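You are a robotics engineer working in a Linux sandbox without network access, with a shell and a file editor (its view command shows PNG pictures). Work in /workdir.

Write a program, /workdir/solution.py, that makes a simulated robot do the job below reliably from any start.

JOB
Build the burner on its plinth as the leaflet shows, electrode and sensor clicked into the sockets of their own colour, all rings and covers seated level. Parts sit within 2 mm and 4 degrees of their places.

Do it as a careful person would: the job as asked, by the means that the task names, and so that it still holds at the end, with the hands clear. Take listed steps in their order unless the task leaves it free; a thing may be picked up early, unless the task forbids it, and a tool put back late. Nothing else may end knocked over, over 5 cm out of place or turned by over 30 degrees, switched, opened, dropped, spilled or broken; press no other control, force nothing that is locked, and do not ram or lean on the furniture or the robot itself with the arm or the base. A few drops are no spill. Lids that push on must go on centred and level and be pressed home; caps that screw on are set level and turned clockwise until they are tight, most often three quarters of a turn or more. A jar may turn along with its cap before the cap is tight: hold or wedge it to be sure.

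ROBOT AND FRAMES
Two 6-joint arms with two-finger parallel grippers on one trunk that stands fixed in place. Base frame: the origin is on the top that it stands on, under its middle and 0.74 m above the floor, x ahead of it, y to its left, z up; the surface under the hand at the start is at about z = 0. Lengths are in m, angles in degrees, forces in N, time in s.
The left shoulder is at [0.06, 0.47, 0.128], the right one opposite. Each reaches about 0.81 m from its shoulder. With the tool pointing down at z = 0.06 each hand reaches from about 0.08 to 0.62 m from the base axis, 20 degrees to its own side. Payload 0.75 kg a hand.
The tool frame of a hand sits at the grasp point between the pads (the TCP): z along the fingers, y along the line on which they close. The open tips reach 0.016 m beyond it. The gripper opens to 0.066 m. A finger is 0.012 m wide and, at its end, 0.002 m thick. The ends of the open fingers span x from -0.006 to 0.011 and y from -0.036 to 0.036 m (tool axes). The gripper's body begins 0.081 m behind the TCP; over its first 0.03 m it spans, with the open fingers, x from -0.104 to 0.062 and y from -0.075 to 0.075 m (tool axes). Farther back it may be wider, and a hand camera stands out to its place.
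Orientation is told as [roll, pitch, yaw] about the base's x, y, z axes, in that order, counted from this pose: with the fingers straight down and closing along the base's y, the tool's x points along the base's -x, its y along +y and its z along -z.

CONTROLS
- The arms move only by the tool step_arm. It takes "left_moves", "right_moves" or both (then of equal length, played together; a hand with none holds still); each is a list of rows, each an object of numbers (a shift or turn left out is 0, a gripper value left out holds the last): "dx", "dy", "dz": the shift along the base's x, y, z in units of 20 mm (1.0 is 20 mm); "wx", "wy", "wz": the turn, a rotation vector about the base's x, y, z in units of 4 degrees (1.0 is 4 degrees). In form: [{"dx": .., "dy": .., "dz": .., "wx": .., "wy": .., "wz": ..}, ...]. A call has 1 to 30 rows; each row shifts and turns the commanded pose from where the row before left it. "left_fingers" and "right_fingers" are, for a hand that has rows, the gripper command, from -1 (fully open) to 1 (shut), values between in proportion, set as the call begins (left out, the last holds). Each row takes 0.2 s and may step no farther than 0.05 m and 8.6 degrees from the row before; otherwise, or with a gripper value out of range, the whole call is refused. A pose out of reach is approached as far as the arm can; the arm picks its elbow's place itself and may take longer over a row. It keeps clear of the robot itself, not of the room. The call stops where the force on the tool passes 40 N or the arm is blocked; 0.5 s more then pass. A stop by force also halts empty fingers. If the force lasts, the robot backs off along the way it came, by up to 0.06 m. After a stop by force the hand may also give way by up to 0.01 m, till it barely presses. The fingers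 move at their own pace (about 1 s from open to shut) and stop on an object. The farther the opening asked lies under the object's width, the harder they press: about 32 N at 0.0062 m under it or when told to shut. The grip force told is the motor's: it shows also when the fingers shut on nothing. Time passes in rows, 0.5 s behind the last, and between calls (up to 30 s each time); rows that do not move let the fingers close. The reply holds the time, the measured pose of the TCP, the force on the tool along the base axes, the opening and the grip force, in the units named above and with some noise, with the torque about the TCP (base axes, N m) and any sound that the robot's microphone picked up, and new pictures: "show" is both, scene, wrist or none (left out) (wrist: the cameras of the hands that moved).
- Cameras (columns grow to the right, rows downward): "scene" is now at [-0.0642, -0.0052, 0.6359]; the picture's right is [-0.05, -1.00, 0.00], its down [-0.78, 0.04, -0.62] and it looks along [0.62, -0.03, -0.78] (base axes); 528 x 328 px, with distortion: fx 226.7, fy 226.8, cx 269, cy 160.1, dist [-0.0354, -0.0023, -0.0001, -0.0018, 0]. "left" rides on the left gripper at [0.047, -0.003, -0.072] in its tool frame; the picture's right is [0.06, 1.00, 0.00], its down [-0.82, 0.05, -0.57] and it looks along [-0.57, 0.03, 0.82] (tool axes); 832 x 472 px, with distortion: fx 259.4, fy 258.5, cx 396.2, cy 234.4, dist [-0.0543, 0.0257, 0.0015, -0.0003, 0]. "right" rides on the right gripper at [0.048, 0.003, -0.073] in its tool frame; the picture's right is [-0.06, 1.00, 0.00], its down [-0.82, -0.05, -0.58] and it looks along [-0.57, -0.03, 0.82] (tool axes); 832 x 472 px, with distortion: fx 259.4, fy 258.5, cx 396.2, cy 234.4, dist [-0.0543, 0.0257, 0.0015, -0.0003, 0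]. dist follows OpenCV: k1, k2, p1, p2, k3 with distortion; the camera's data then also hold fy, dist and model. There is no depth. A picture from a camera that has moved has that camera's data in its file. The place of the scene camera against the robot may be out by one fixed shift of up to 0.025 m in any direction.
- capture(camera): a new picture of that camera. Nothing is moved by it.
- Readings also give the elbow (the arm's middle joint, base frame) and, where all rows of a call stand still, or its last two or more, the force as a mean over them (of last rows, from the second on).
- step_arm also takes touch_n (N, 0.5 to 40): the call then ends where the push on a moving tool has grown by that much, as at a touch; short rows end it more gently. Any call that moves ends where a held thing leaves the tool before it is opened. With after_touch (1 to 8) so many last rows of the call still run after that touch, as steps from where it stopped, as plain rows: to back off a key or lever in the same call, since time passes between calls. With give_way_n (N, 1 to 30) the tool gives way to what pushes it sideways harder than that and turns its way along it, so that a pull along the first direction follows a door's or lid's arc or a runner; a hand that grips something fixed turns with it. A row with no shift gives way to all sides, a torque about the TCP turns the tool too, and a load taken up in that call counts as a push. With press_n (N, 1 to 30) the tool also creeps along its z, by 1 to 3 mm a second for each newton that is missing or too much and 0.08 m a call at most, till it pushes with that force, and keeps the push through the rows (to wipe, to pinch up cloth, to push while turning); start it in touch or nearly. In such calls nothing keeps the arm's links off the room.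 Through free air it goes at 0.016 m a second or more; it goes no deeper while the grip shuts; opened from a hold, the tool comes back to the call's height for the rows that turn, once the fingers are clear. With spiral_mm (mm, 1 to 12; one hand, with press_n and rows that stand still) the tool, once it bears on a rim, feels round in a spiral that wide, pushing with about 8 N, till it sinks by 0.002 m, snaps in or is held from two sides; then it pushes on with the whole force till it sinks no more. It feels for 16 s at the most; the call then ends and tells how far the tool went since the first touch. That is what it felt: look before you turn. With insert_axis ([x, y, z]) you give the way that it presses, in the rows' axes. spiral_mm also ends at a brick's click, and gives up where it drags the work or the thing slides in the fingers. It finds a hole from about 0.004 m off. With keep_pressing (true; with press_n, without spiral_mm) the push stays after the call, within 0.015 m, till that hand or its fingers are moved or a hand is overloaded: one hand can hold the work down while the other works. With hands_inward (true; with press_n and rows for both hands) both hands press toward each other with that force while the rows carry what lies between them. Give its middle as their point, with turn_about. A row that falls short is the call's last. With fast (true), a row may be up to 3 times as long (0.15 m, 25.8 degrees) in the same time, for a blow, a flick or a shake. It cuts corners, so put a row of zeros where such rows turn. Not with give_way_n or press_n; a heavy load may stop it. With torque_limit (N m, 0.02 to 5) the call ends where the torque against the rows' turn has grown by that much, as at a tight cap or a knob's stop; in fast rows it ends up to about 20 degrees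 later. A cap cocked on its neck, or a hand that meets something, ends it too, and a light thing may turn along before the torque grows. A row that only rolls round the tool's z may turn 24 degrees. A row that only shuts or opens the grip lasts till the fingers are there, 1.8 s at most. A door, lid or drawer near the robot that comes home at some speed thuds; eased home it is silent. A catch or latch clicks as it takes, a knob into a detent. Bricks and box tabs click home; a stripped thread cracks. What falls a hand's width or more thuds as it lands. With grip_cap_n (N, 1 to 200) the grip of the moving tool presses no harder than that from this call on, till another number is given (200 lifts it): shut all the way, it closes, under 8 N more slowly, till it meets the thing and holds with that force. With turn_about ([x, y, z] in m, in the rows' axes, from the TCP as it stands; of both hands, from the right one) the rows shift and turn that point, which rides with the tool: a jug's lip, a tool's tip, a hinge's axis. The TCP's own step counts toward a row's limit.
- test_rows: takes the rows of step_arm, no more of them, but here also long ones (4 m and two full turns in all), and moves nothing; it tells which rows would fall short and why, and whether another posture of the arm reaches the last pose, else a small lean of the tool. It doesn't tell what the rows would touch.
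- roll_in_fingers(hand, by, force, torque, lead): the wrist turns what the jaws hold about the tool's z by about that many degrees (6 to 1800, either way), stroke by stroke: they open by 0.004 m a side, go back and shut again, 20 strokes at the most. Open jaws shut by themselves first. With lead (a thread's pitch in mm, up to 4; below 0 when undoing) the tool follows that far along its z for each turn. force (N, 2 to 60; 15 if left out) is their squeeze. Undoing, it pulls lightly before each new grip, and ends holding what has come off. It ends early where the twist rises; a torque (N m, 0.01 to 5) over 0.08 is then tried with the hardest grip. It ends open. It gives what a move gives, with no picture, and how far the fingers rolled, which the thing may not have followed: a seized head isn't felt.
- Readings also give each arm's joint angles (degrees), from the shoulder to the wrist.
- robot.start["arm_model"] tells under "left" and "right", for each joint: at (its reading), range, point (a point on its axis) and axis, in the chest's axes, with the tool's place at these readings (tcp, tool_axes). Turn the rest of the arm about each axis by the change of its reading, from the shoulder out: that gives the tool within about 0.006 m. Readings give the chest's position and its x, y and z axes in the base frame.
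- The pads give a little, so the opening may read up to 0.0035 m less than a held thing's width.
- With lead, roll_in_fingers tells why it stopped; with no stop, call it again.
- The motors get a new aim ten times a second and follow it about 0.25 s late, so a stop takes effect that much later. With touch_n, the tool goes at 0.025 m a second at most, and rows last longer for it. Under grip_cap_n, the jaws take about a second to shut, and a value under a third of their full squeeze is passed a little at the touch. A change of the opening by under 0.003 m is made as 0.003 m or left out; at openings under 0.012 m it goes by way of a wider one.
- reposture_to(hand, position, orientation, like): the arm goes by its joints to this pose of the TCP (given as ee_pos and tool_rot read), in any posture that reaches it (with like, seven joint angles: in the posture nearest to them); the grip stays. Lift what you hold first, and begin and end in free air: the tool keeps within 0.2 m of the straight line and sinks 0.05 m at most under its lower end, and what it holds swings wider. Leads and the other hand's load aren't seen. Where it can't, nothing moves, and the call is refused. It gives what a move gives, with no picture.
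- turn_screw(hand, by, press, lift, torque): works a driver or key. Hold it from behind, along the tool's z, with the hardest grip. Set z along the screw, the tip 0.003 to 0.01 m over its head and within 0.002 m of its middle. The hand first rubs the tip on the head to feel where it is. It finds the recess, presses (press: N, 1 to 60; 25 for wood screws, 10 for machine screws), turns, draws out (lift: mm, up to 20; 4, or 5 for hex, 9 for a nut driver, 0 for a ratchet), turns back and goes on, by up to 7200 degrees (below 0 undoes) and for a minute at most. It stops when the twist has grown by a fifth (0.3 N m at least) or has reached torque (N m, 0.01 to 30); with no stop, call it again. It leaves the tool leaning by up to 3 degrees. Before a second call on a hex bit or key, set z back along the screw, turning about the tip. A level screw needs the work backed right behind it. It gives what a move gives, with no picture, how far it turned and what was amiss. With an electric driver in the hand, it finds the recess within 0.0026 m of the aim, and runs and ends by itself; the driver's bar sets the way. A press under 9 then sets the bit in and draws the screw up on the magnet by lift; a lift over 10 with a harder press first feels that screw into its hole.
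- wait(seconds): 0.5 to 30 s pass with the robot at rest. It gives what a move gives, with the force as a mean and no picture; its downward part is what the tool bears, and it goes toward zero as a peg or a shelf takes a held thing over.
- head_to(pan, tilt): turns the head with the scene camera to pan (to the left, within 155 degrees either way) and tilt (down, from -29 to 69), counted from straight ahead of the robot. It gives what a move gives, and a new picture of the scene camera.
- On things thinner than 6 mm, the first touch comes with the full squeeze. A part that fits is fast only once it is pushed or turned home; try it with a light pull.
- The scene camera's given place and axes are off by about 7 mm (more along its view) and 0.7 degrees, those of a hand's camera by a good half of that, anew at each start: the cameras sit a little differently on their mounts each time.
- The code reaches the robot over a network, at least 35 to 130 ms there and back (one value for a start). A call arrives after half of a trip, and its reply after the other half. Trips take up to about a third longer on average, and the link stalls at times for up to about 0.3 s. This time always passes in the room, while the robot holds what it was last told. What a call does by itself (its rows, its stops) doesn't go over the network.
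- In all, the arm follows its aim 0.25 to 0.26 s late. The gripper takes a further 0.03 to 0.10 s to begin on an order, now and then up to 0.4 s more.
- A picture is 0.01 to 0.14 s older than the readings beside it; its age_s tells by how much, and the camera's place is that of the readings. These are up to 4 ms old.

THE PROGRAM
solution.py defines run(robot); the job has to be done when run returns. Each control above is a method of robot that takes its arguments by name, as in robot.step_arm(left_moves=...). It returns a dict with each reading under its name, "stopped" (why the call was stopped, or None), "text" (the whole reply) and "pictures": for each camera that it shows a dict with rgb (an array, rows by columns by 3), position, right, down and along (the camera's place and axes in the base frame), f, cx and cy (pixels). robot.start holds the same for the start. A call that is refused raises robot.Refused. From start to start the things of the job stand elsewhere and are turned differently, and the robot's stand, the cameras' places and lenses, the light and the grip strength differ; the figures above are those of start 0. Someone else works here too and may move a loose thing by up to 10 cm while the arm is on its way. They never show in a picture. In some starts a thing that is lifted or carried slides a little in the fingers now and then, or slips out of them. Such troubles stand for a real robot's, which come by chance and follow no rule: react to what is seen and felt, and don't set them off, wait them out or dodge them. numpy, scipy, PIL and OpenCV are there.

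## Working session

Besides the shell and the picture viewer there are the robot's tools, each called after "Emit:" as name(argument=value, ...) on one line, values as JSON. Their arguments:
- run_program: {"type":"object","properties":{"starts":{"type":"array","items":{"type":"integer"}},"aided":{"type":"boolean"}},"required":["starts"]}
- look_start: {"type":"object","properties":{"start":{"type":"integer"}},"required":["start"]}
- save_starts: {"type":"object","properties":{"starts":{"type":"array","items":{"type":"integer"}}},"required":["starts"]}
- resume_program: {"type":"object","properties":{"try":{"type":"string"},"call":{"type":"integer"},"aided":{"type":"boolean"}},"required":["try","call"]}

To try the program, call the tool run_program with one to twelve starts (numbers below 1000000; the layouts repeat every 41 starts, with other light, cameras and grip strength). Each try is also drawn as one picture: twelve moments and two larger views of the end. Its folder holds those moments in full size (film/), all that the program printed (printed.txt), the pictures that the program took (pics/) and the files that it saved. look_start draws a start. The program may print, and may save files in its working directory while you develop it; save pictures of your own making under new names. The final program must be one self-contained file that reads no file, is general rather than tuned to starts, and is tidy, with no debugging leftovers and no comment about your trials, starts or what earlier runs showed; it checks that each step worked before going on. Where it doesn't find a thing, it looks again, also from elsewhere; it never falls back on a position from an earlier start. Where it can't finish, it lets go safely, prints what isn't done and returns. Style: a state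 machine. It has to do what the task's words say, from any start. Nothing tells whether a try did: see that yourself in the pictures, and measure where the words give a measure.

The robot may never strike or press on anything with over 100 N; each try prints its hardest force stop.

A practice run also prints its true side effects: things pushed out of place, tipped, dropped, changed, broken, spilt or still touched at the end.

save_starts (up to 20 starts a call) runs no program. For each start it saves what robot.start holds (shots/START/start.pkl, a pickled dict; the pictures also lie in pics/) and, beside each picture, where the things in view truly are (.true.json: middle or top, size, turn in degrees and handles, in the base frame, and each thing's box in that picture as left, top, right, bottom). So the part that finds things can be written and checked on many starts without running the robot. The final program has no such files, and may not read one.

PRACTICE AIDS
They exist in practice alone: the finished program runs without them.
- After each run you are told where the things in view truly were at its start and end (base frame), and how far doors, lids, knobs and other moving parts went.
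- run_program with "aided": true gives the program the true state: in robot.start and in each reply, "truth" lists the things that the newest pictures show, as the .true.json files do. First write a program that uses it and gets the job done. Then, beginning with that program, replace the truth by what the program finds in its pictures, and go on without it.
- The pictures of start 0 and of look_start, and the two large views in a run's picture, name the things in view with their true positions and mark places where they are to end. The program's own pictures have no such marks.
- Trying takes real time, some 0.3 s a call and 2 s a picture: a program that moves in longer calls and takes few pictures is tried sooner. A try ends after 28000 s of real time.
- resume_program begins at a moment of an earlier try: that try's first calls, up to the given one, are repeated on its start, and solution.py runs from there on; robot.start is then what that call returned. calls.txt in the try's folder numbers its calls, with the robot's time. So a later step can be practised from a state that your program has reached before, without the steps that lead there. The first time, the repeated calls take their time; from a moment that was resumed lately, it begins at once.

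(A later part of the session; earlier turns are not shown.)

```bash
cd /workdir; wc -l src/*.py; cat build.py; cat ed.py; cat src/j_job.py
```

```text
    95 src/a_math.py
    94 src/b_shape.py
    60 src/c_parts.py
   292 src/d_view.py
   339 src/e_arm.py
   173 src/f_bench.py
   145 src/g_part.py
   197 src/h_table.py
    99 src/i_plan.py
   418 src/j_job.py
  1912 total
# build.py dev [extra.py] [run call] | final
import sys,glob,re
src=''.join(open(f).read() for f in sorted(glob.glob('/workdir/src/*.py')))
if sys.argv[1]=='final':
    src=''.join(l for l in src.splitlines(True) if not l.strip().startswith('trace'))
    assert 'trace' not in src
else:
    a=sys.argv[2:]
    if a and a[0].endswith('.py'): src+='\n'+open('/workdir/resume.py').read()+open(a.pop(0)).read()
    src+='\nRESUME = %r\n'%((glob.glob(f'/workdir/runs/{a[0]}*')[0]+'/log.pkl',int(a[1])) if a else None,)
    src+=open('/workdir/harness.py').read()
compile(src,'solution.py','exec');open('/workdir/solution.py','w').write(src);print(len(src.splitlines()),'lines')
def sub(f,a,b,cnt=1):
    f='/workdir/src/'+f;s=open(f).read();assert a in s,(f,a);open(f,'w').write(s.replace(a,b,cnt))
def between(f,a,b,new):
    f='/workdir/src/'+f;s=open(f).read();i=s.index(a);j=s.index(b,i) if b else len(s);open(f,'w').write(s[:i]+new+s[j:])


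# ---------------------------------------------------------------- the job

class Hold:
    """A part in a hand: its frame in the tool's, as last measured, and as it was taken or has slid since."""

    def __init__(self, arm, part, grip):
        self.arm, self.part = arm, part
        pad = pose(PAD)
        miss = gap(inverse(arm.tool()) @ part.frame @ grip @ pad, pad)
        not_centred_by_fingers = miss * (1, 0, 1, 0, 1, 0)
        frame = nudged(pad, not_centred_by_fingers) @ inverse(grip @ pad)
        middle = carry(frame, UP * part.grip_point[2]) - PAD
        swung_into_line = turn(UP * middle[0] / middle[1]) if part.by_wall else None
        self.frame = self.gripped = pose(PAD, swung_into_line) @ pose(-PAD) @ frame

    def holds(self):
        return -4 * MM < self.arm.opening - self.part.width < 3 * MM

    def check(self):
        if not self.holds():
            raise Trouble('it is not between the fingers')

    def place(self):
        return self.arm.tool() @ self.frame

    def tool_for(self, frame):
        return frame @ inverse(self.frame)

    def slips(self):
        """The motions that it may have made between the fingers, with x level, y across the pads and z down."""
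        tips, swings, offsets = (range(-8, 9, 2), range(-4, 5, 2), [0]) if self.part.by_wall else ([0], [0], range(-3, 4))
        turns = np.array(list(itertools.product(tips, range(-15, 16, 3), swings))) * DEG
        shifts = np.array(list(itertools.product(offsets, [0], range(-8, 11)))) * MM
        return around(np.eye(4), shifts, turns)

    def oddness(self, slips):
        """By how much each slip has to fit better to be believed; held across its middle, a part mostly just slides."""
        size = np.abs(gap(slips, np.eye(4))) @ (np.array([0.1, 0, 0.005, 0.03, 0.03, 0.03]) / UNITS)
        return 0.08 + 0 * size if self.part.by_wall else 0.06 + np.minimum(size, 0.22)

    def measure(self, view):
        """Measure how it sits in the fingers."""
        self.check()
        tool, shape = self.arm.tool(view.joints), self.part.shape
        level = pose(PAD, turn([0, np.arctan2(-tool[2, 0], -tool[2, 2]), 0]))
        views, gripped, slips = [view.seen_from(tool @ level)], inverse(level) @ self.gripped, self.slips()
        spread = UNITS * ((0.6, 0.6, 0.6, 2, 2, 2) if self.part.by_wall else (0.15, 0.3, 1.5, 0.5, 0.4, 0.5))
        likeliest = slips[np.argsort(self.oddness(slips) - edge_scores(shape, slips @ gripped, views))[:8]]
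        seen, *slid = (fit(shape, slip @ gripped, views, spread) for slip in (np.eye(4), *likeliest))
        gains = [other.match - seen.match - self.oddness(other.frame @ inverse(gripped)) for other in slid]
        trace('hold', round(seen.match, 2), seen.count, fmt(gap(seen.frame @ inverse(gripped), np.eye(4))), 'slid', round(slid[np.argmax(gains)].match, 2), fmt(gap(slid[np.argmax(gains)].frame @ inverse(gripped), np.eye(4))), 'ADOPTED' * int(max(gains) > 0))
        seen = slid[np.argmax(gains)] if max(gains) > 0 else seen
        self.frame = level @ seen.frame
        if max(gains) > 0 or tilt_of(self.place()) > 45 * DEG:
            self.gripped = self.frame
        trace_draw(views, shape, seen.frame)


class Job:
    """The state machine: each state is a method that returns the next one, or raises Trouble."""

    MOST_SETBACKS = 10
    MARGINS = (12 * MM, 0.0)

    def __init__(self, robot):
        self.robot = robot
        self.bench = Bench(robot)
        self.table = Table(self.bench)
        self.calibrated = False
        self.part = self.arm = self.hold = None
        self.plinth = self.seat = None
        self.setbacks = 0

    def run(self):
        state = self.calibrate
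        while state:
            trace('==', state.__name__, self.part and self.part.name)
            try:
                state = state()
            except (Trouble, self.robot.Refused) as trouble:
                following = self.once_more(trouble, self.survey if self.calibrated else self.calibrate)
                state = {self.give_up: self.finish, self.finish: None}.get(state, following)
        missing = [part.name for part in self.table.parts if not part.placed]
        if self.bench.ear.latched < len(SOCKETS):
            missing.append('latching both pins')
        print('Not done: ' + ', '.join(missing) if missing else 'The burner is built.')

    def once_more(self, trouble, state):
        """Count a setback, and go on with that state unless there have been too many."""
        trace('SETBACK', trouble)
        print(f'{self.part.name if self.part else "setting up"}: {trouble}')
        self.setbacks += 1
        return state if self.setbacks <= self.MOST_SETBACKS else self.give_up

    # ---- finding things

    def calibrate(self):
        self.bench.calibrate()
        self.table.assign_sockets()
        self.calibrated = True
        return self.survey

    def survey(self):
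        """Find the plinth and, unless a part is in hand, all that is still loose."""
        bench, table = self.bench, self.table
        if self.hold and not self.hold.holds():
            self.hold = None
        if self.hold and bench.ear.latched > len(table.set_pins()):
            return self.release
        views = []
        for arm in sorted(bench.arms, key=lambda arm: arm is not self.arm):
            bench.park(arm)
        for arm in bench.arms:
            if not (self.hold and arm is self.arm):
                views += bench.survey(arm, 0.0)
                if self.setbacks > 1:
                    views += bench.survey(arm, 0.035 * (-1) ** self.setbacks)
        table.find_plinth(views)
        if self.hold:
            return self.bring
        table.find_fixtures(views)
        table.search_all(views)
        return self.choose

    def choose(self):
        self.plinth = self.bench.plinth
        if self.bench.ear.latched < len(self.table.set_pins()):
            return self.latch
        part = self.part = self.table.next_part()
        if part is None:
            return self.finish
        if part.frame is None:
            part.not_at.clear()
            raise Trouble('it was not found')
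        self.seat = pose(part.seat)
        on_seat = part.maybe_on_seat and np.linalg.norm(self.offset(part.frame)[:3]) < 4 * MM
        return self.verify if on_seat else self.inspect

    def inspect(self):
        """Measure from close by how the part lies."""
        part, table = self.part, self.table
        place = part.middle()
        part.not_at.append(place)
        self.arm, floors = plan_grasps(table, part)[0][0], table.floors(part, place)
        views = table.cluttered(self.bench.look_round(self.arm, place, 5 if part.may_have_tumbled() else 2))
        seen = part.rummage(place, floors, views) if part.may_have_tumbled() else part.examine(place, floors, views, 9 * MM)
        trace('inspect', round(seen.match, 2), seen.tint, (part.middle(seen.frame) - place) / MM, seen.frame[:3, 3], round(tilt_of(seen.frame) / DEG, 1))
        trace_draw(views, part.shape, seen.frame)
        part.frame = seen.frame
        if seen.match < part.least_match() - 0.005 * self.setbacks:
            raise Trouble('it is not where it was seen')
        part.not_at.pop()
        return self.grasp

    # ---- taking a part

    def pick_grasp(self, part, plans):
        """The best of the plans that the robot can get to, trying one arm before the other."""
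        for arm, margin in itertools.product(sorted(self.bench.arms, key=lambda arm: arm is not plans[0][0]), self.MARGINS):
            for _, grip, opening in [plan for plan in plans if plan[0] is arm][:25]:
                self.bench.make_way(arm)
                goal = part.frame @ grip
                above = part.backed_off(goal)
                if arm.allows(shifted(above, UP * 0.04), above, goal, margin=margin):
                    self.arm = arm
                    return arm, grip, opening
        raise Trouble('it is out of reach')

    def grasp(self):
        part = self.part
        arm, grip, opening = self.pick_grasp(part, plan_grasps(self.table, part))
        above = part.backed_off(part.frame @ grip)
        arm.swing(shifted(above, UP * 0.04), **arm.fingers(opening))
        views = [arm.look()]
        arm.glide(above, 6 * MM)
        views = self.table.cluttered(views + [arm.look()])
        seen = part.follow(views)
        last = fit(part.shape, seen.frame, views[1:], [0.3 * MM] * 3 + [0.3 * DEG] * 3, FINE)
        trace('last look', round(seen.match, 2), round(last.match, 2), np.round(tint_of(part.round_shape, seen.frame, views), 2), fmt(gap(seen.frame, part.frame)))
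        trace_draw(views, part.shape, seen.frame)
        if seen.match < part.least_match() - 0.03 or last.match < 0.14:
            raise Trouble('it was moved')
        part.frame = seen.frame
        depth_slack = max(1.8 * MM, 0 if part.lies() else 0.08 * part.shape.height)
        self.reach_round(part.frame @ grip, part.backed_off(part.frame @ grip), depth_slack)
        hold = Hold(arm, part, grip)
        arm.grip(0)
        if not hold.holds():
            arm.grip(opening)
            arm.glide(above)
            hold.check()
        self.hold, part.taken_from = hold, part.frame
        part.not_at.clear()
        return self.lift

    def reach_round(self, goal, above, depth_slack=1.8 * MM):
        """Bring the open fingers down round the part; if they end too far off, draw back and aim anew."""
        arm, miss = self.arm, np.zeros(3)
        for leniency in (1, 1.25, 1.5, 1.75):
            arm.glide(shifted(above, miss), 6 * MM)
            arm.glide(shifted(goal, miss + UP * MM), 5 * MM)
            landing = gap(goal, arm.tool())[:3]
            if landing[2] > -6 * MM:
                arm.hover(np.eye(4), goal[2, 3])
                if np.hypot(*gap(goal, arm.tool())[:2]) > 1.7 * MM:
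                    arm.ease_shoulder()
                    arm.steer(goal, np.eye(4), 6 * DEG)
            error = gap(goal, arm.tool())
            trace('reach', fmt(error), 'landing', landing / MM)
            if np.hypot(*error[:2]) < 2 * MM * leniency and abs(error[2]) < depth_slack * leniency:
                return
            miss = miss + 0.6 * landing.clip(-3 * MM, 3 * MM)
        arm.glide(above, 6 * MM)
        raise Trouble('the fingers do not get round it')

    def lift(self):
        arm = self.arm
        start = arm.tool()
        arm.glide(shifted(start, UP * 0.015), 4 * MM, in_touch=True)
        self.hold.check()
        arm.glide(shifted(start, UP * (self.table.travel_height() - self.part.frame[2, 3])))
        self.hold.measure(arm.look())
        return self.bring

    # ---- setting it in its place

    def target(self, height):
        """The part's pose straight over its seat, with its foot at that height."""
        return self.plinth @ shifted(self.seat, UP * (height - self.seat[2, 3]))

    def offset(self, frame):
        """A pose of the part against its seat, in the plinth's axes."""
        return gap(inverse(self.plinth) @ frame, self.seat)

    def measure_plinth(self, views, place):
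        """Measure the plinth in these pictures, in which the part is at that place."""
        views = [view.behind((self.part.shape, place), (self.table.burner(), self.plinth)) for view in views]
        seen = best_fit(self.table.core(), around(self.plinth, grid(5 * MM, MM)), views, [3 * MM, 3 * MM, MM] + [0.5 * DEG] * 3, 2)
        trace('plinth', round(seen.match, 2), seen.count, fmt(gap(seen.frame, self.plinth)))
        trace_draw(views, self.table.core(), seen.frame, self.seat[:3, 3])
        if seen.match < 0.25:
            raise Trouble('the plinth was moved')
        self.plinth = seen.frame
        self.bench.plinth = level_pose(*seen.frame[:2, 3], 0, yaw_of(seen.frame))

    def look_at_both(self):
        view = self.arm.look()
        self.hold.measure(view.behind((self.table.burner(), self.plinth)))
        self.measure_plinth([view], self.hold.place())

    def bring(self):
        arm, part, hold = self.arm, self.part, self.hold
        self.bench.make_way(arm)
        self.plinth = self.bench.plinth
        for margin, self.seat in itertools.product(self.MARGINS, plan_seats(self.table, part, arm, hold.frame)[:60:3]):
            above = hold.tool_for(self.target(self.table.travel_height()))
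            if arm.allows(above, hold.tool_for(self.target(part.seat[2])), margin=margin):
                arm.swing(above)
                part.maybe_on_seat = True
                self.look_at_both()
                return self.align
        raise Trouble('its place is out of reach')

    def steer(self, height):
        self.arm.steer(self.target(height), self.hold.frame, (1.2 if self.part.shape is HEAD else 6) * DEG)

    def align(self):
        """Come down to just over the part's place, and centre it there."""
        arm, part, hold = self.arm, self.part, self.hold
        entering = arm.solve(hold.tool_for(self.target(part.entry)), arm.joints)[0]
        for height in (30 * MM, 17 * MM):
            arm.glide(arm.tool(arm.dipped(hold.frame, part.clear + height, entering)), 6 * MM)
        arm.hover(hold.frame, self.target(part.clear + 6 * MM)[2, 3])
        arm.ease_shoulder()
        self.look_at_both()
        for _ in range(2):
            self.steer(part.entry)
            expected = self.offset(hold.place())
            self.look_at_both()
            if np.linalg.norm((self.offset(hold.place()) - expected)[:2]) < 0.6 * MM:
                break
        trace('aligned', fmt(self.offset(hold.place())))
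        return self.insert

    def insert(self):
        """Lower the part onto its seat, stirring it where it hangs on the way."""
        arm, part, hold = self.arm, self.part, self.hold
        if part.shape is HEAD:
            arm.slide(self.target(part.entry), hold.frame, self.target(part.seat[2])[2, 3])
            trace('dipped', fmt(self.offset(hold.place())), arm.force)
        gave_way = True
        for _ in range(4):
            arm.sink(hold.frame, self.target(part.seat[2] - 3 * MM)[2, 3])
            trace('sunk', fmt(self.offset(hold.place())))
            self.look_at_both()
            trace('in', fmt(self.offset(hold.place())))
            if part.is_down(self.offset(hold.place()), 0.8 * MM):
                return self.centre
            if not gave_way:
                break
            gave_way = arm.stir()
        return self.withdraw

    def centre(self):
        """Centre a ring or a cover within its play."""
        offset = self.offset(self.hold.place())
        if self.part.loose and np.hypot(*offset[:2]) > 0.8 * MM:
            self.arm.ease_shoulder()
            self.steer(self.part.seat[2] + offset[2])
        return self.release

    def withdraw(self):
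        """The part did not go home: lift it off for another try."""
        arm = self.arm
        arm.relax()
        arm.glide(shifted(arm.tool(), UP * (self.part.clear + 0.02 - self.hold.place()[2, 3])), 4 * MM, in_touch=True)
        self.look_at_both()
        return self.once_more('it does not go home', self.align)

    def let_go(self):
        arm = self.arm
        arm.relax()
        trace('relaxed', fmt(self.offset(self.hold.place())), arm.force)
        arm.grip(Room(self.table, self.part).openings(arm.tool()[None], self.part.width)[0][0])
        trace('let go', fmt(self.offset(self.hold.place())), arm.force)
        self.hold = None
        arm.rise(8 * MM)
        arm.glide(self.part.backed_off(arm.tool()), 6 * MM)

    def release(self):
        self.let_go()
        return self.verify

    def verify(self):
        """Measure where the part has come to sit; if that is not good enough, it is taken again."""
        part, seat = self.part, self.plinth @ self.seat
        views = self.bench.look_round(self.arm, part.middle(seat))
        self.measure_plinth(views, seat)
        views = [view.behind((self.table.burner(), self.plinth)) for view in views]
        jolts = around(self.plinth @ self.seat, grid(3 * MM, 1.5 * MM, 3 * MM, 1.5 * MM), grid(6 * DEG, 3 * DEG))
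        seen = part.confirm(best_fit(part.shape, jolts, views, [2 * MM] * 3 + [3 * DEG] * 3).frame, views, UNITS, FINE)
        offset = self.offset(seen.frame)
        level = fit(part.shape, self.plinth @ shifted(self.seat, offset[:3]), views, [MM] * 3 + [0.2 * DEG] * 3)
        aside = np.hypot(*self.offset(level.frame)[:2])
        trace('verify', round(seen.match, 2), seen.tint, fmt(offset), 'level', round(level.match, 2), self.offset(level.frame)[:3] / MM)
        trace_draw(views, part.shape, seen.frame)
        part.frame = seen.frame
        if seen.match < part.least_match():
            part.maybe_on_seat = False
            raise Trouble('it is not on its seat')
        only_stood_up = not np.allclose(self.seat[:3, 3], part.seat)
        if only_stood_up:
            return self.grasp
        if part.shape is not PIN and not (part.is_down(offset) and aside < (1.5 + 0.1 * self.setbacks) * MM):
            return self.once_more('it does not sit well', self.grasp)
        part.placed = True
        if part.shape is not PIN:
            self.setbacks = 0
        return self.choose

    def latch(self):
        """Press the pins in the sockets, the newest first, till all are heard to be latched."""
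        pins = self.table.set_pins()
        for pin in reversed(pins):
            if self.bench.ear.latched < len(pins):
                self.click(pin)
        if self.bench.ear.latched >= len(pins):
            self.setbacks = 0
            return self.choose
        if self.part is not pins[-1]:
            raise Trouble('a pin has come unlatched')
        self.part.placed = False
        return self.once_more('it does not click', self.inspect)

    def click(self, pin):
        """Take a pin by its tip, bear on its shoulder and press till its latch is heard."""
        ear, latched = self.bench.ear, self.bench.ear.latched
        pin.frame = self.plinth @ pose(pin.seat + UP * 1.3 * MM)
        arm, grip, opening = self.pick_grasp(pin, plan_presses(self.table, pin))
        goal = pin.frame @ grip
        arm.swing(shifted(goal, UP * 0.04), **arm.fingers(opening))
        self.reach_round(goal, shifted(goal, UP * 0.02))
        arm.ease_shoulder()
        arm.steer(goal, np.eye(4), 6 * DEG)
        arm.grip(0)
        for _ in range(12):
            if ear.latched > latched or arm.force[2] > 30:
                break
            arm.press(3.5)
            trace('pressed', fmt(gap(arm.tool(), goal)), arm.force)
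        arm.relax()
        arm.grip(opening)
        arm.rise(0.02)

    # ---- ending

    def give_up(self):
        """Put a part that is still in hand back where it was taken."""
        arm, hold = self.arm, self.hold
        if hold and hold.holds():
            self.bench.park(arm)
            for height in (self.table.travel_height(), 0.04, 0.025):
                arm.swing(hold.tool_for(shifted(hold.part.taken_from, UP * height)))
            arm.hover(hold.frame, hold.part.taken_from[2, 3] + 0.015)
            arm.steer(shifted(hold.part.taken_from, UP * 5 * MM), hold.frame, 6 * DEG)
            arm.dip(hold.frame, hold.part.taken_from[2, 3] - 2 * MM)
            self.let_go()
        return self.finish

    def finish(self):
        for arm in sorted(self.bench.arms, key=lambda arm: arm is not self.arm):
            self.bench.park(arm)


def run(robot):
    Job(robot).run()
```

```bash
cd /workdir; cat src/g_part.py src/h_table.py
```

```text
# ---------------------------------------------------------------- the parts

class Part:
    """A part of the burner: its looks, how it is gripped, where it goes, and where it was last seen.

    heights: of its foot on the plinth when it is home, where it has to be best centred, and when it is clear (mm).
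    walls, hold: the radii of the two faces that are gripped, and the height at which they are (mm).
    lean: the lean of the fingers that lets the hand's camera see it best (degrees).
    light, warm: the ranges of its brightness against the picture's, and of its red over its blue.
    tilts: how it may rest (degrees off upright).
    """

    def __init__(self, name, shape, heights, walls, hold, lean, light, warm, tilts):
        self.name, self.shape, self.light, self.warm, self.tilts = name, shape, light, warm, tilts
        self.loose = shape not in (PIN, TUBE, HEAD)
        self.round_shape = HEAD_ROUND if shape is HEAD else shape
        self.seat, self.entry, self.clear = UP * heights[0] * MM, heights[1] * MM, heights[2] * MM
        self.grip_point, self.width = np.array([0, np.mean(walls), hold]) * MM, np.ptp(walls) * MM
        self.by_wall, self.lean = min(walls) > 0, lean * DEG
        self.frame = self.taken_from = None
        self.not_at, self.failed_tools = collections.deque(maxlen=4), []
        self.maybe_on_seat = self.placed = False

    def middle(self, frame=None):
        return carry(self.frame if frame is None else frame, UP * self.shape.height / 2)

    def lies(self):
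        return tilt_of(self.frame) > 45 * DEG

    def may_have_tumbled(self):
        """Whether it is a slim part that has been lifted and is not in its place; such a one can lie or lean any way."""
        return self.shape in (PIN, TUBE) and self.taken_from is not None and not self.placed

    def least_match(self):
        """The match from which a sighting counts; pins and what lies on its side show few clear edges."""
        return 0.2 if self.shape is PIN or self.lies() else 0.25

    def seats(self, spins):
        """Its poses on the plinth when it is set down; a lying tube is first stood up on one of the plinth's corners."""
        return np.vstack([spun(pose(place), spins) for place in (STANDS if self.shape is TUBE and self.lies() else [self.seat])])

    def backed_off(self, tool):
        """The pose of a tool that grips it, drawn back till the fingers are clear."""
        return tool @ pose(-UP * (self.shape.height - self.grip_point[2] + 14 * MM))

    def is_down(self, offset, slack=0.0):
        """Whether it is low and level enough at that offset from its seat."""
        rise, rocking = offset[2], np.hypot(*offset[3:5]) * self.shape.radius
        return rise < 1.7 * MM + slack and rocking < 2.5 * MM + slack

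    def missed_at(self, place):
        return any(np.linalg.norm((place - other)[:2]) < 0.015 for other in self.not_at)

    def staleness(self, tools):
        """A cost for poses of a hand that are much like ones in which taking it or setting it down has failed."""
        return sum(3.0 * (np.linalg.norm(gap(tools, tool) / UNITS, axis=-1) < 25) for tool in self.failed_tools)

    def resting(self, tilt, ways=None):
        """The frames, one for each way that it may be tipped so far, in which it rests on the table's origin."""
        frames = []
        for way in np.linspace(0, 2 * np.pi, ways or (1 if tilt == 0 else 8 if tilt < 60 else 24), endpoint=False):
            axes = turn(np.array([np.cos(way), np.sin(way), 0]) * tilt * DEG)
            frames.append(pose((*-axes[:2, 2] * self.shape.height / 2, -(self.shape.points @ axes[2]).min()), axes))
        return frames

    def guesses(self, attitudes, place, floors, views, width):
        """For each attitude the best pose near the place and on one of the floors, the likeliest first."""
        shifts = np.vstack([grid(width, 1.5 * MM) + (place[0], place[1], floor) for floor in floors])
        found = []
        for frames in (around(attitude, shifts) for attitude in attitudes):
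            scores = edge_scores(self.round_shape, frames, views, 80)
            found.append((scores.max(), frames[scores.argmax()]))
        return [frame for _, frame in sorted(found, key=lambda guess: -guess[0])]

    def examine(self, place, floors, views, width=6 * MM):
        """The pose, in one of the ways it usually rests, that fits best with its middle near that place."""
        views = [view for view in views if view.shows(view.pixels(place))] or views
        guesses = self.guesses([frame for tilt in self.tilts for frame in self.resting(tilt)], place, floors, views, width)
        frame = max((self.settle(self.round_shape, guess, views, 5 * DEG) for guess in guesses[:3]),
                    key=lambda sighting: sighting.match).frame
        if self.shape is HEAD:
            turns = around(frame, turns=np.outer(np.arange(0, 360, 2) * DEG, frame[:3, 2]))
            frame = best_fit(HEAD_KEYS, turns, views, [1e-4] * 5 + [2 * DEG]).frame
        return self.confirm(frame, views, UNITS, FINE)

    def rummage(self, place, floors, views):
        """The pose, however it lies or leans, that fits best with its middle roughly at that place."""
        attitudes = [frame for tilt in range(0, 181, 10) for frame in self.resting(tilt, 1 + int(36 * np.sin(tilt * DEG)))]
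        found = []
        for guess in self.guesses(attitudes, place, floors, views, 15 * MM)[:12]:
            turns = grid(5 * DEG, 2.5 * DEG) @ guess[:3, :3].T
            jolts = around(guess, grid(2 * MM, MM, 3 * MM, 1.5 * MM), turns, self.shape.height / 2)
            frame = best_fit(self.shape, jolts, views, [2 * MM] * 3 + [4 * DEG] * 3, 1, CLOSE[1:]).frame
            found.append(self.confirm(frame, views, UNITS, FINE))
        return max(found, key=lambda sighting: sighting.match)

    @staticmethod
    def settle(shape, guess, views, tilt):
        """The best fit within a few millimetres of a guess whose tilt is that doubtful."""
        jolts = around(guess, grid(2.4 * MM, 0.8 * MM, 3 * MM, 1.5 * MM))
        return best_fit(shape, jolts, views, [2 * MM] * 3 + [tilt] * 3, 2, CLOSE[1:])

    def follow(self, views):
        """The best fit near where it was measured; on its side it shows its height poorly, and is left at that."""
        if self.lies():
            spread = [2 * MM, 2 * MM, 0.02 * MM, 0.02 * DEG, 0.02 * DEG, DEG]
            return best_fit(self.shape, around(self.frame, grid(6 * MM, 0.75 * MM)), views, spread, 5)
        return fit(self.shape, self.settle(self.shape, self.frame, views, DEG).frame, views, UNITS, FINE)

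    def refine(self, guess, views):
        return self.confirm(self.settle(self.shape, guess, views, DEG).frame, views, UNITS, FINE)

    def confirm(self, guess, views, spread, reaches=CLOSE):
        """Fit it from a guess; the match is marked down as far as the edges are chance ones or the colour is not the part's."""
        seen = fit(self.shape, guess, views, spread, reaches)
        tint = tint_of(self.round_shape, seen.frame, views)
        misses = [max(low - value, value - high, 0) for value, (low, high) in zip(tint, (self.light, self.warm))]
        trace_tint(seen, tint)
        seen.match *= np.clip(purity(self.shape, seen.frame, views) / 0.55, 0, 1) ** 2
        seen.match *= np.exp(-(misses[0] / 0.16) ** 2 - (misses[1] / 0.1) ** 2)
        return seen


def tint_of(shape, frame, views):
    """The brightness and the warmth of the colour that the pictures have on a shape."""
    colours = np.vstack([view.colours(shape, frame) / view.brightness for view in views])
    red, green, blue = np.median(colours, 0) if len(colours) else np.zeros(3)
    return (red + green + blue) / 3, (red - blue) / (red + blue + 1e-6)


def burner_parts():
    """The parts in the leaflet's order."""
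    white, copper = ((0.55, 3), (0.05, 0.35)), ((0.3, 1.15), (0.39, 1))
    steel, mirror = ((0.55, 3), (0.03, 0.47)), ((0.5, 3), (0.03, 0.62))
    brass, black = ((0.33, 3), (0.33, 1)), ((0, 0.56), (0.03, 0.33))
    return [Part('spark electrode', PIN, (32.4, 40.5, 42.5), (-5.1, 5.1), 22, 15, *white, (0, 90)),
            Part('flame sensor', PIN, (32.4, 40.5, 42.5), (-5.1, 5.1), 22, 15, *copper, (0, 90)),
            Part('mixing tube', TUBE, (32.7, 42.5, 45), (-13.5, 13.5), 23, 20, *mirror, (0, 90)),
            Part('spoked head', HEAD, (39, 61, 69), (43.3, 60), 13, 10, *steel, (0, 8)),
            Part('brass ring', BRASS_RING, (55, 58, 61), (48.2, 60), 12.5, 10, *brass, (0, 10)),
            Part('black ring', BLACK_RING, (63, 65, 69), (42.75, 62.5), 9, 10, *black, (0, 10)),
            Part('brass crown', CROWN, (55.2, 64, 68.3), (-22, 22), 12, 15, *brass, (0, 12, 22, 32)),
            Part('black cover', COVER, (67.6, 70, 74.2), (-24.5, 24.5), 9, 15, *black, (0, 12, 22, 32))]


# ---------------------------------------------------------------- what lies where

class Table:
    """The boards, the pins' holder, the loose parts and the burner as far as it is built."""

    def __init__(self, bench):
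        self.bench, self.parts = bench, burner_parts()
        self.chart = Chart(1.5 * MM)
        self.boards, self.holder, self.stages = [], None, []
        self.earlier_views, self.earlier_frames = [], []

    def assign_sockets(self):
        """The copper sensor goes to the warmer of the two sockets, the white electrode to the other."""
        warmths = [tint_of(Shape([socket]), self.bench.plinth, self.bench.views)[1] for socket in PLINTH_SOCKETS]
        trace('sockets', np.round(warmths, 2))
        for part, index in zip(self.parts, np.argsort(warmths)):
            part.seat[:2] = np.array(SOCKETS[index]) * MM
        self.stages = [PLINTH]
        for part in self.parts:
            self.stages.append(self.stages[-1].joined(part.shape, part.seat / MM))

    def next_part(self):
        return next((part for part in self.parts if not part.placed), None)

    def set_pins(self):
        """The pins that stand in their sockets."""
        return [part for part in self.parts if part.shape is PIN and part.placed]

    def burner(self):
        """The shape of the plinth with all that is on it."""
        return self.stages[sum(part.placed for part in self.parts)]

    def core(self):
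        """The same without the rings and covers, which have some play."""
        return self.stages[sum(part.placed for part in self.parts[:4])]

    def travel_height(self):
        """The height at which a part's foot passes over everything."""
        return max(self.burner().height, 0.058) + 0.025

    def cluttered(self, views):
        """The pictures with the holder and the burner as things that hide loose parts."""
        return [view.behind((HOLDER_TOP, self.holder), (self.burner(), self.bench.plinth)) for view in views]

    def find_plinth(self, views):
        """Find the plinth anew; of its quarter turns, the one nearest to what it had is taken."""
        bench = self.bench
        frame = find_square(views, PLINTH_AFAR, MM).frame
        quarters = np.round(wrap(yaw_of(bench.plinth) - yaw_of(frame)) / (np.pi / 2))
        frame = level_pose(*frame[:2, 3], 0, yaw_of(frame) + quarters * np.pi / 2)
        seen = fit(self.burner(), frame, views, [3 * MM, 3 * MM, MM, 0.3 * DEG, 0.3 * DEG, 2 * DEG])
        trace('find plinth', round(seen.match, 2), fmt(gap(seen.frame, bench.plinth)))
        if seen.match < 0.2:
            raise Trouble('the plinth was not found')
        bench.plinth = level_pose(*seen.frame[:2, 3], 0, yaw_of(seen.frame))

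    def find_fixtures(self, views):
        """Find the green boards and the pins' holder."""
        green, cover = 0, 0
        for view in views:
            image, shown = self.chart.laid(view, 12 * MM)
            green = green + shown * (image[..., 1] - image[..., 0]) / (image[..., 1] + image[..., 0] + 1)
            cover = cover + shown
        green = cv2.morphologyEx(np.uint8(green > 0.015 * cover), cv2.MORPH_OPEN, np.ones((5, 5)))
        self.boards = [cv2.convexHull(contour) for contour in cv2.findContours(green, cv2.RETR_EXTERNAL, cv2.CHAIN_APPROX_SIMPLE)[0]
                       if cv2.contourArea(contour) * self.chart.step ** 2 > 0.01]
        if not self.parts[1].placed:
            self.find_holder(views)

    def find_holder(self, views):
        filled = HOLDER.joined(PIN, HOLDER_PLACES[0]).joined(PIN, HOLDER_PLACES[1])
        frames = self.chart.spots(HOLDER, [level_pose(0, 0, 0, yaw * DEG) for yaw in range(0, 180, 6)], views, 8)
        frames += [] if self.holder is None else [self.holder]
        seen = max((fit(filled, frame, views, [5 * MM, 5 * MM, MM, 0.2 * DEG, 0.2 * DEG, 3 * DEG]) for frame in frames),
                   key=lambda sighting: sighting.match)
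        self.holder = seen.frame
        trace('fixtures', len(self.boards), round(seen.match, 2), seen.frame[:3, 3])

    def relief(self, without=None, loose=True):
        """For each cell of the chart the height of what stands there."""
        heights = np.zeros(self.chart.places.shape[:2], np.float32)
        for board in self.boards:
            cv2.fillConvexPoly(heights, board, 12 * MM)
            cv2.polylines(heights, [board], True, 12 * MM, 5)
        for shape, frame in ((HOLDER, self.holder), (PLINTH_BLOCK, self.bench.plinth)):
            cells = np.int32(self.chart.cells(carry(frame, shape.points))[::-1]).T
            cv2.fillConvexPoly(heights, cv2.convexHull(cells), shape.height)
        things = [(self.burner(), self.bench.plinth)]
        things += [(part.shape, part.frame) for part in self.parts
                   if loose and not part.placed and part.frame is not None and part is not without]
        for shape, frame in things:
            points = carry(frame, np.vstack([shape.skin, shape.points]))
            np.maximum.at(heights, self.chart.cells(points), points[:, 2])
        return heights

    def over(self, frame, half_x, half_y):
        """The cells of the chart that lie in a rectangle about the frame."""
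        local = (self.chart.places - frame[:2, 3]) @ frame[:2, :2]
        return (np.abs(local) < (half_x, half_y)).all(2)

    def within(self, place, radius):
        return np.linalg.norm(self.chart.places - place[:2], axis=2) < radius

    def floors(self, part, place):
        """The heights on which the part may rest with its middle near that place."""
        heights = self.relief(part, loose=part.may_have_tumbled())[self.within(place, max(part.shape.radius, 0.015))]
        return np.linspace(heights.min(), heights.max(), 1 + int(np.ceil(np.ptp(heights) / (6.1 * MM))))

    def in_reach(self):
        near_base = [self.within(arm.pivots[0], 0.13) for arm in self.bench.arms]
        return (self.chart.places[..., 0] < 0.53) & ~np.any(near_base, 0)

    def free_for(self, part):
        """The cells in reach where the part was not looked for in vain, and nothing else is known to be."""
        free = self.in_reach() & ~self.over(self.holder, 0.055, 0.018)
        for other in self.parts:
            if other is not part and not other.placed and other.frame is not None:
                free &= ~self.within(other.middle(), max(other.shape.radius, 0.01))
        for place in part.not_at:
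            free &= ~self.within(place, 0.015)
        return free

    def on_seat(self, part, views):
        """The part as found on its seat."""
        return part.refine(self.bench.plinth @ pose(part.seat), [view.behind((self.burner(), self.bench.plinth)) for view in views])

    def sightings(self, part, views):
        """Batches of the part's likeliest poses, each with the odds of that kind of place."""
        if part.maybe_on_seat:
            yield 1, [self.on_seat(part, views)]
        if part.shape is PIN:
            frames = [self.holder @ pose(np.array(place) * MM) for place in HOLDER_PLACES]
            yield 3, [part.confirm(frame, views, [MM, MM, MM / 4] + [DEG] * 3) for frame in frames
                      if not part.missed_at(part.middle(frame))]
        free, plinth = self.free_for(part), self.over(self.bench.plinth, 0.1, 0.1)
        for floors, region, odds in (((0, 12), free & ~plinth, 1), ((32, 45, 60), free & plinth, 0.7 if part.taken_from is None else 1)):
            for share, places in self.likely_places(part, views, floors, region):
                yield odds * share, [part.examine(place, self.floors(part, place), views) for place in places]

    def likely_places(self, part, views, floors, region):
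        """Batches of places in the region, each with its odds: by the upright outline, by colour, by the lying outline."""
        def by_outline(tilt):
            frames = [shifted(frame, UP * floor * MM) for floor in floors for frame in part.resting(tilt)[:12]]
            keep = 3 if part.shape.radius > 0.05 else 6
            return [part.middle(frame) for frame in self.chart.spots(part.round_shape, frames, views, keep, region)]

        yield 1, by_outline(0)
        if 90 in part.tilts:
            yield 1, self.chart.blobs(part.shape, floors[0] * MM, views, 4, region)
            yield 0.8, by_outline(90)

    def search(self, part, views):
        """Look for a part all over these pictures; it is left with the best pose found, or with none."""
        part.frame, best = None, 0.12
        for odds, batch in self.sightings(part, self.cluttered(views)):
            for seen in batch:
                trace_search(part, seen)
                if seen.match * odds > best:
                    part.frame, best = seen.frame, seen.match * odds
            if best > 0.36:
                break
        trace('search', part.name, round(best, 2), None if part.frame is None else (part.middle(), round(tilt_of(part.frame) / DEG)))

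    def novelty(self, part, place):
        """How likely a change at that place is to be the fallen part, rather than what is known to have moved."""
        for other, old in zip(self.parts, self.earlier_frames):
            ends = [other.middle(frame)[:2] for frame in (old, other.frame) if frame is not None]
            moved = len(ends) == 1 or np.ptp(ends, axis=0).max() > 0.01 if ends else False
            if moved and np.linalg.norm(ends - place[:2], axis=1).min() < other.shape.radius + 0.015:
                return 0.6 if other is part else 0.3
        return 1

    def track_down(self, part, views):
        """Guess where a slim part has fallen: onto its seat, back to where it was taken, or where the table has changed."""
        cluttered = self.cluttered(views)
        frames = [seen.frame for seen in [self.on_seat(part, cluttered)] if part.maybe_on_seat and seen.match > 0.25]
        frames += [seen.frame for seen in [part.refine(part.taken_from, cluttered)] if seen.match > 0.12]
        changes = self.chart.changes(views, self.earlier_views, self.relief(loose=False) + 7 * MM, 20, self.in_reach())
        changes.sort(key=lambda change: -change[1] * self.novelty(part, change[0]))
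        frames += [pose(place - UP * part.shape.height / 2) for place, _ in changes]
        trace('track down', part.name, len(frames) - len(changes), *[f'{np.round(place[:2] / MM)} {score:.2f}*{self.novelty(part, place)}' for place, score in changes[:5]])
        part.frame = next((frame for frame in frames[:3] if not part.missed_at(part.middle(frame))), None)

    def search_all(self, views):
        """Look for all loose parts, the large ones first."""
        loose = [part for part in self.parts if not part.placed]
        for part in loose:
            part.frame = None
        for part in sorted(loose, key=lambda part: (part.may_have_tumbled(), -part.shape.radius)):
            if part.may_have_tumbled():
                self.track_down(part, views)
            if part.frame is None:
                self.search(part, views)
        if not any(part.may_have_tumbled() for part in loose):
            self.earlier_views, self.earlier_frames = views, [part.frame for part in self.parts]
```

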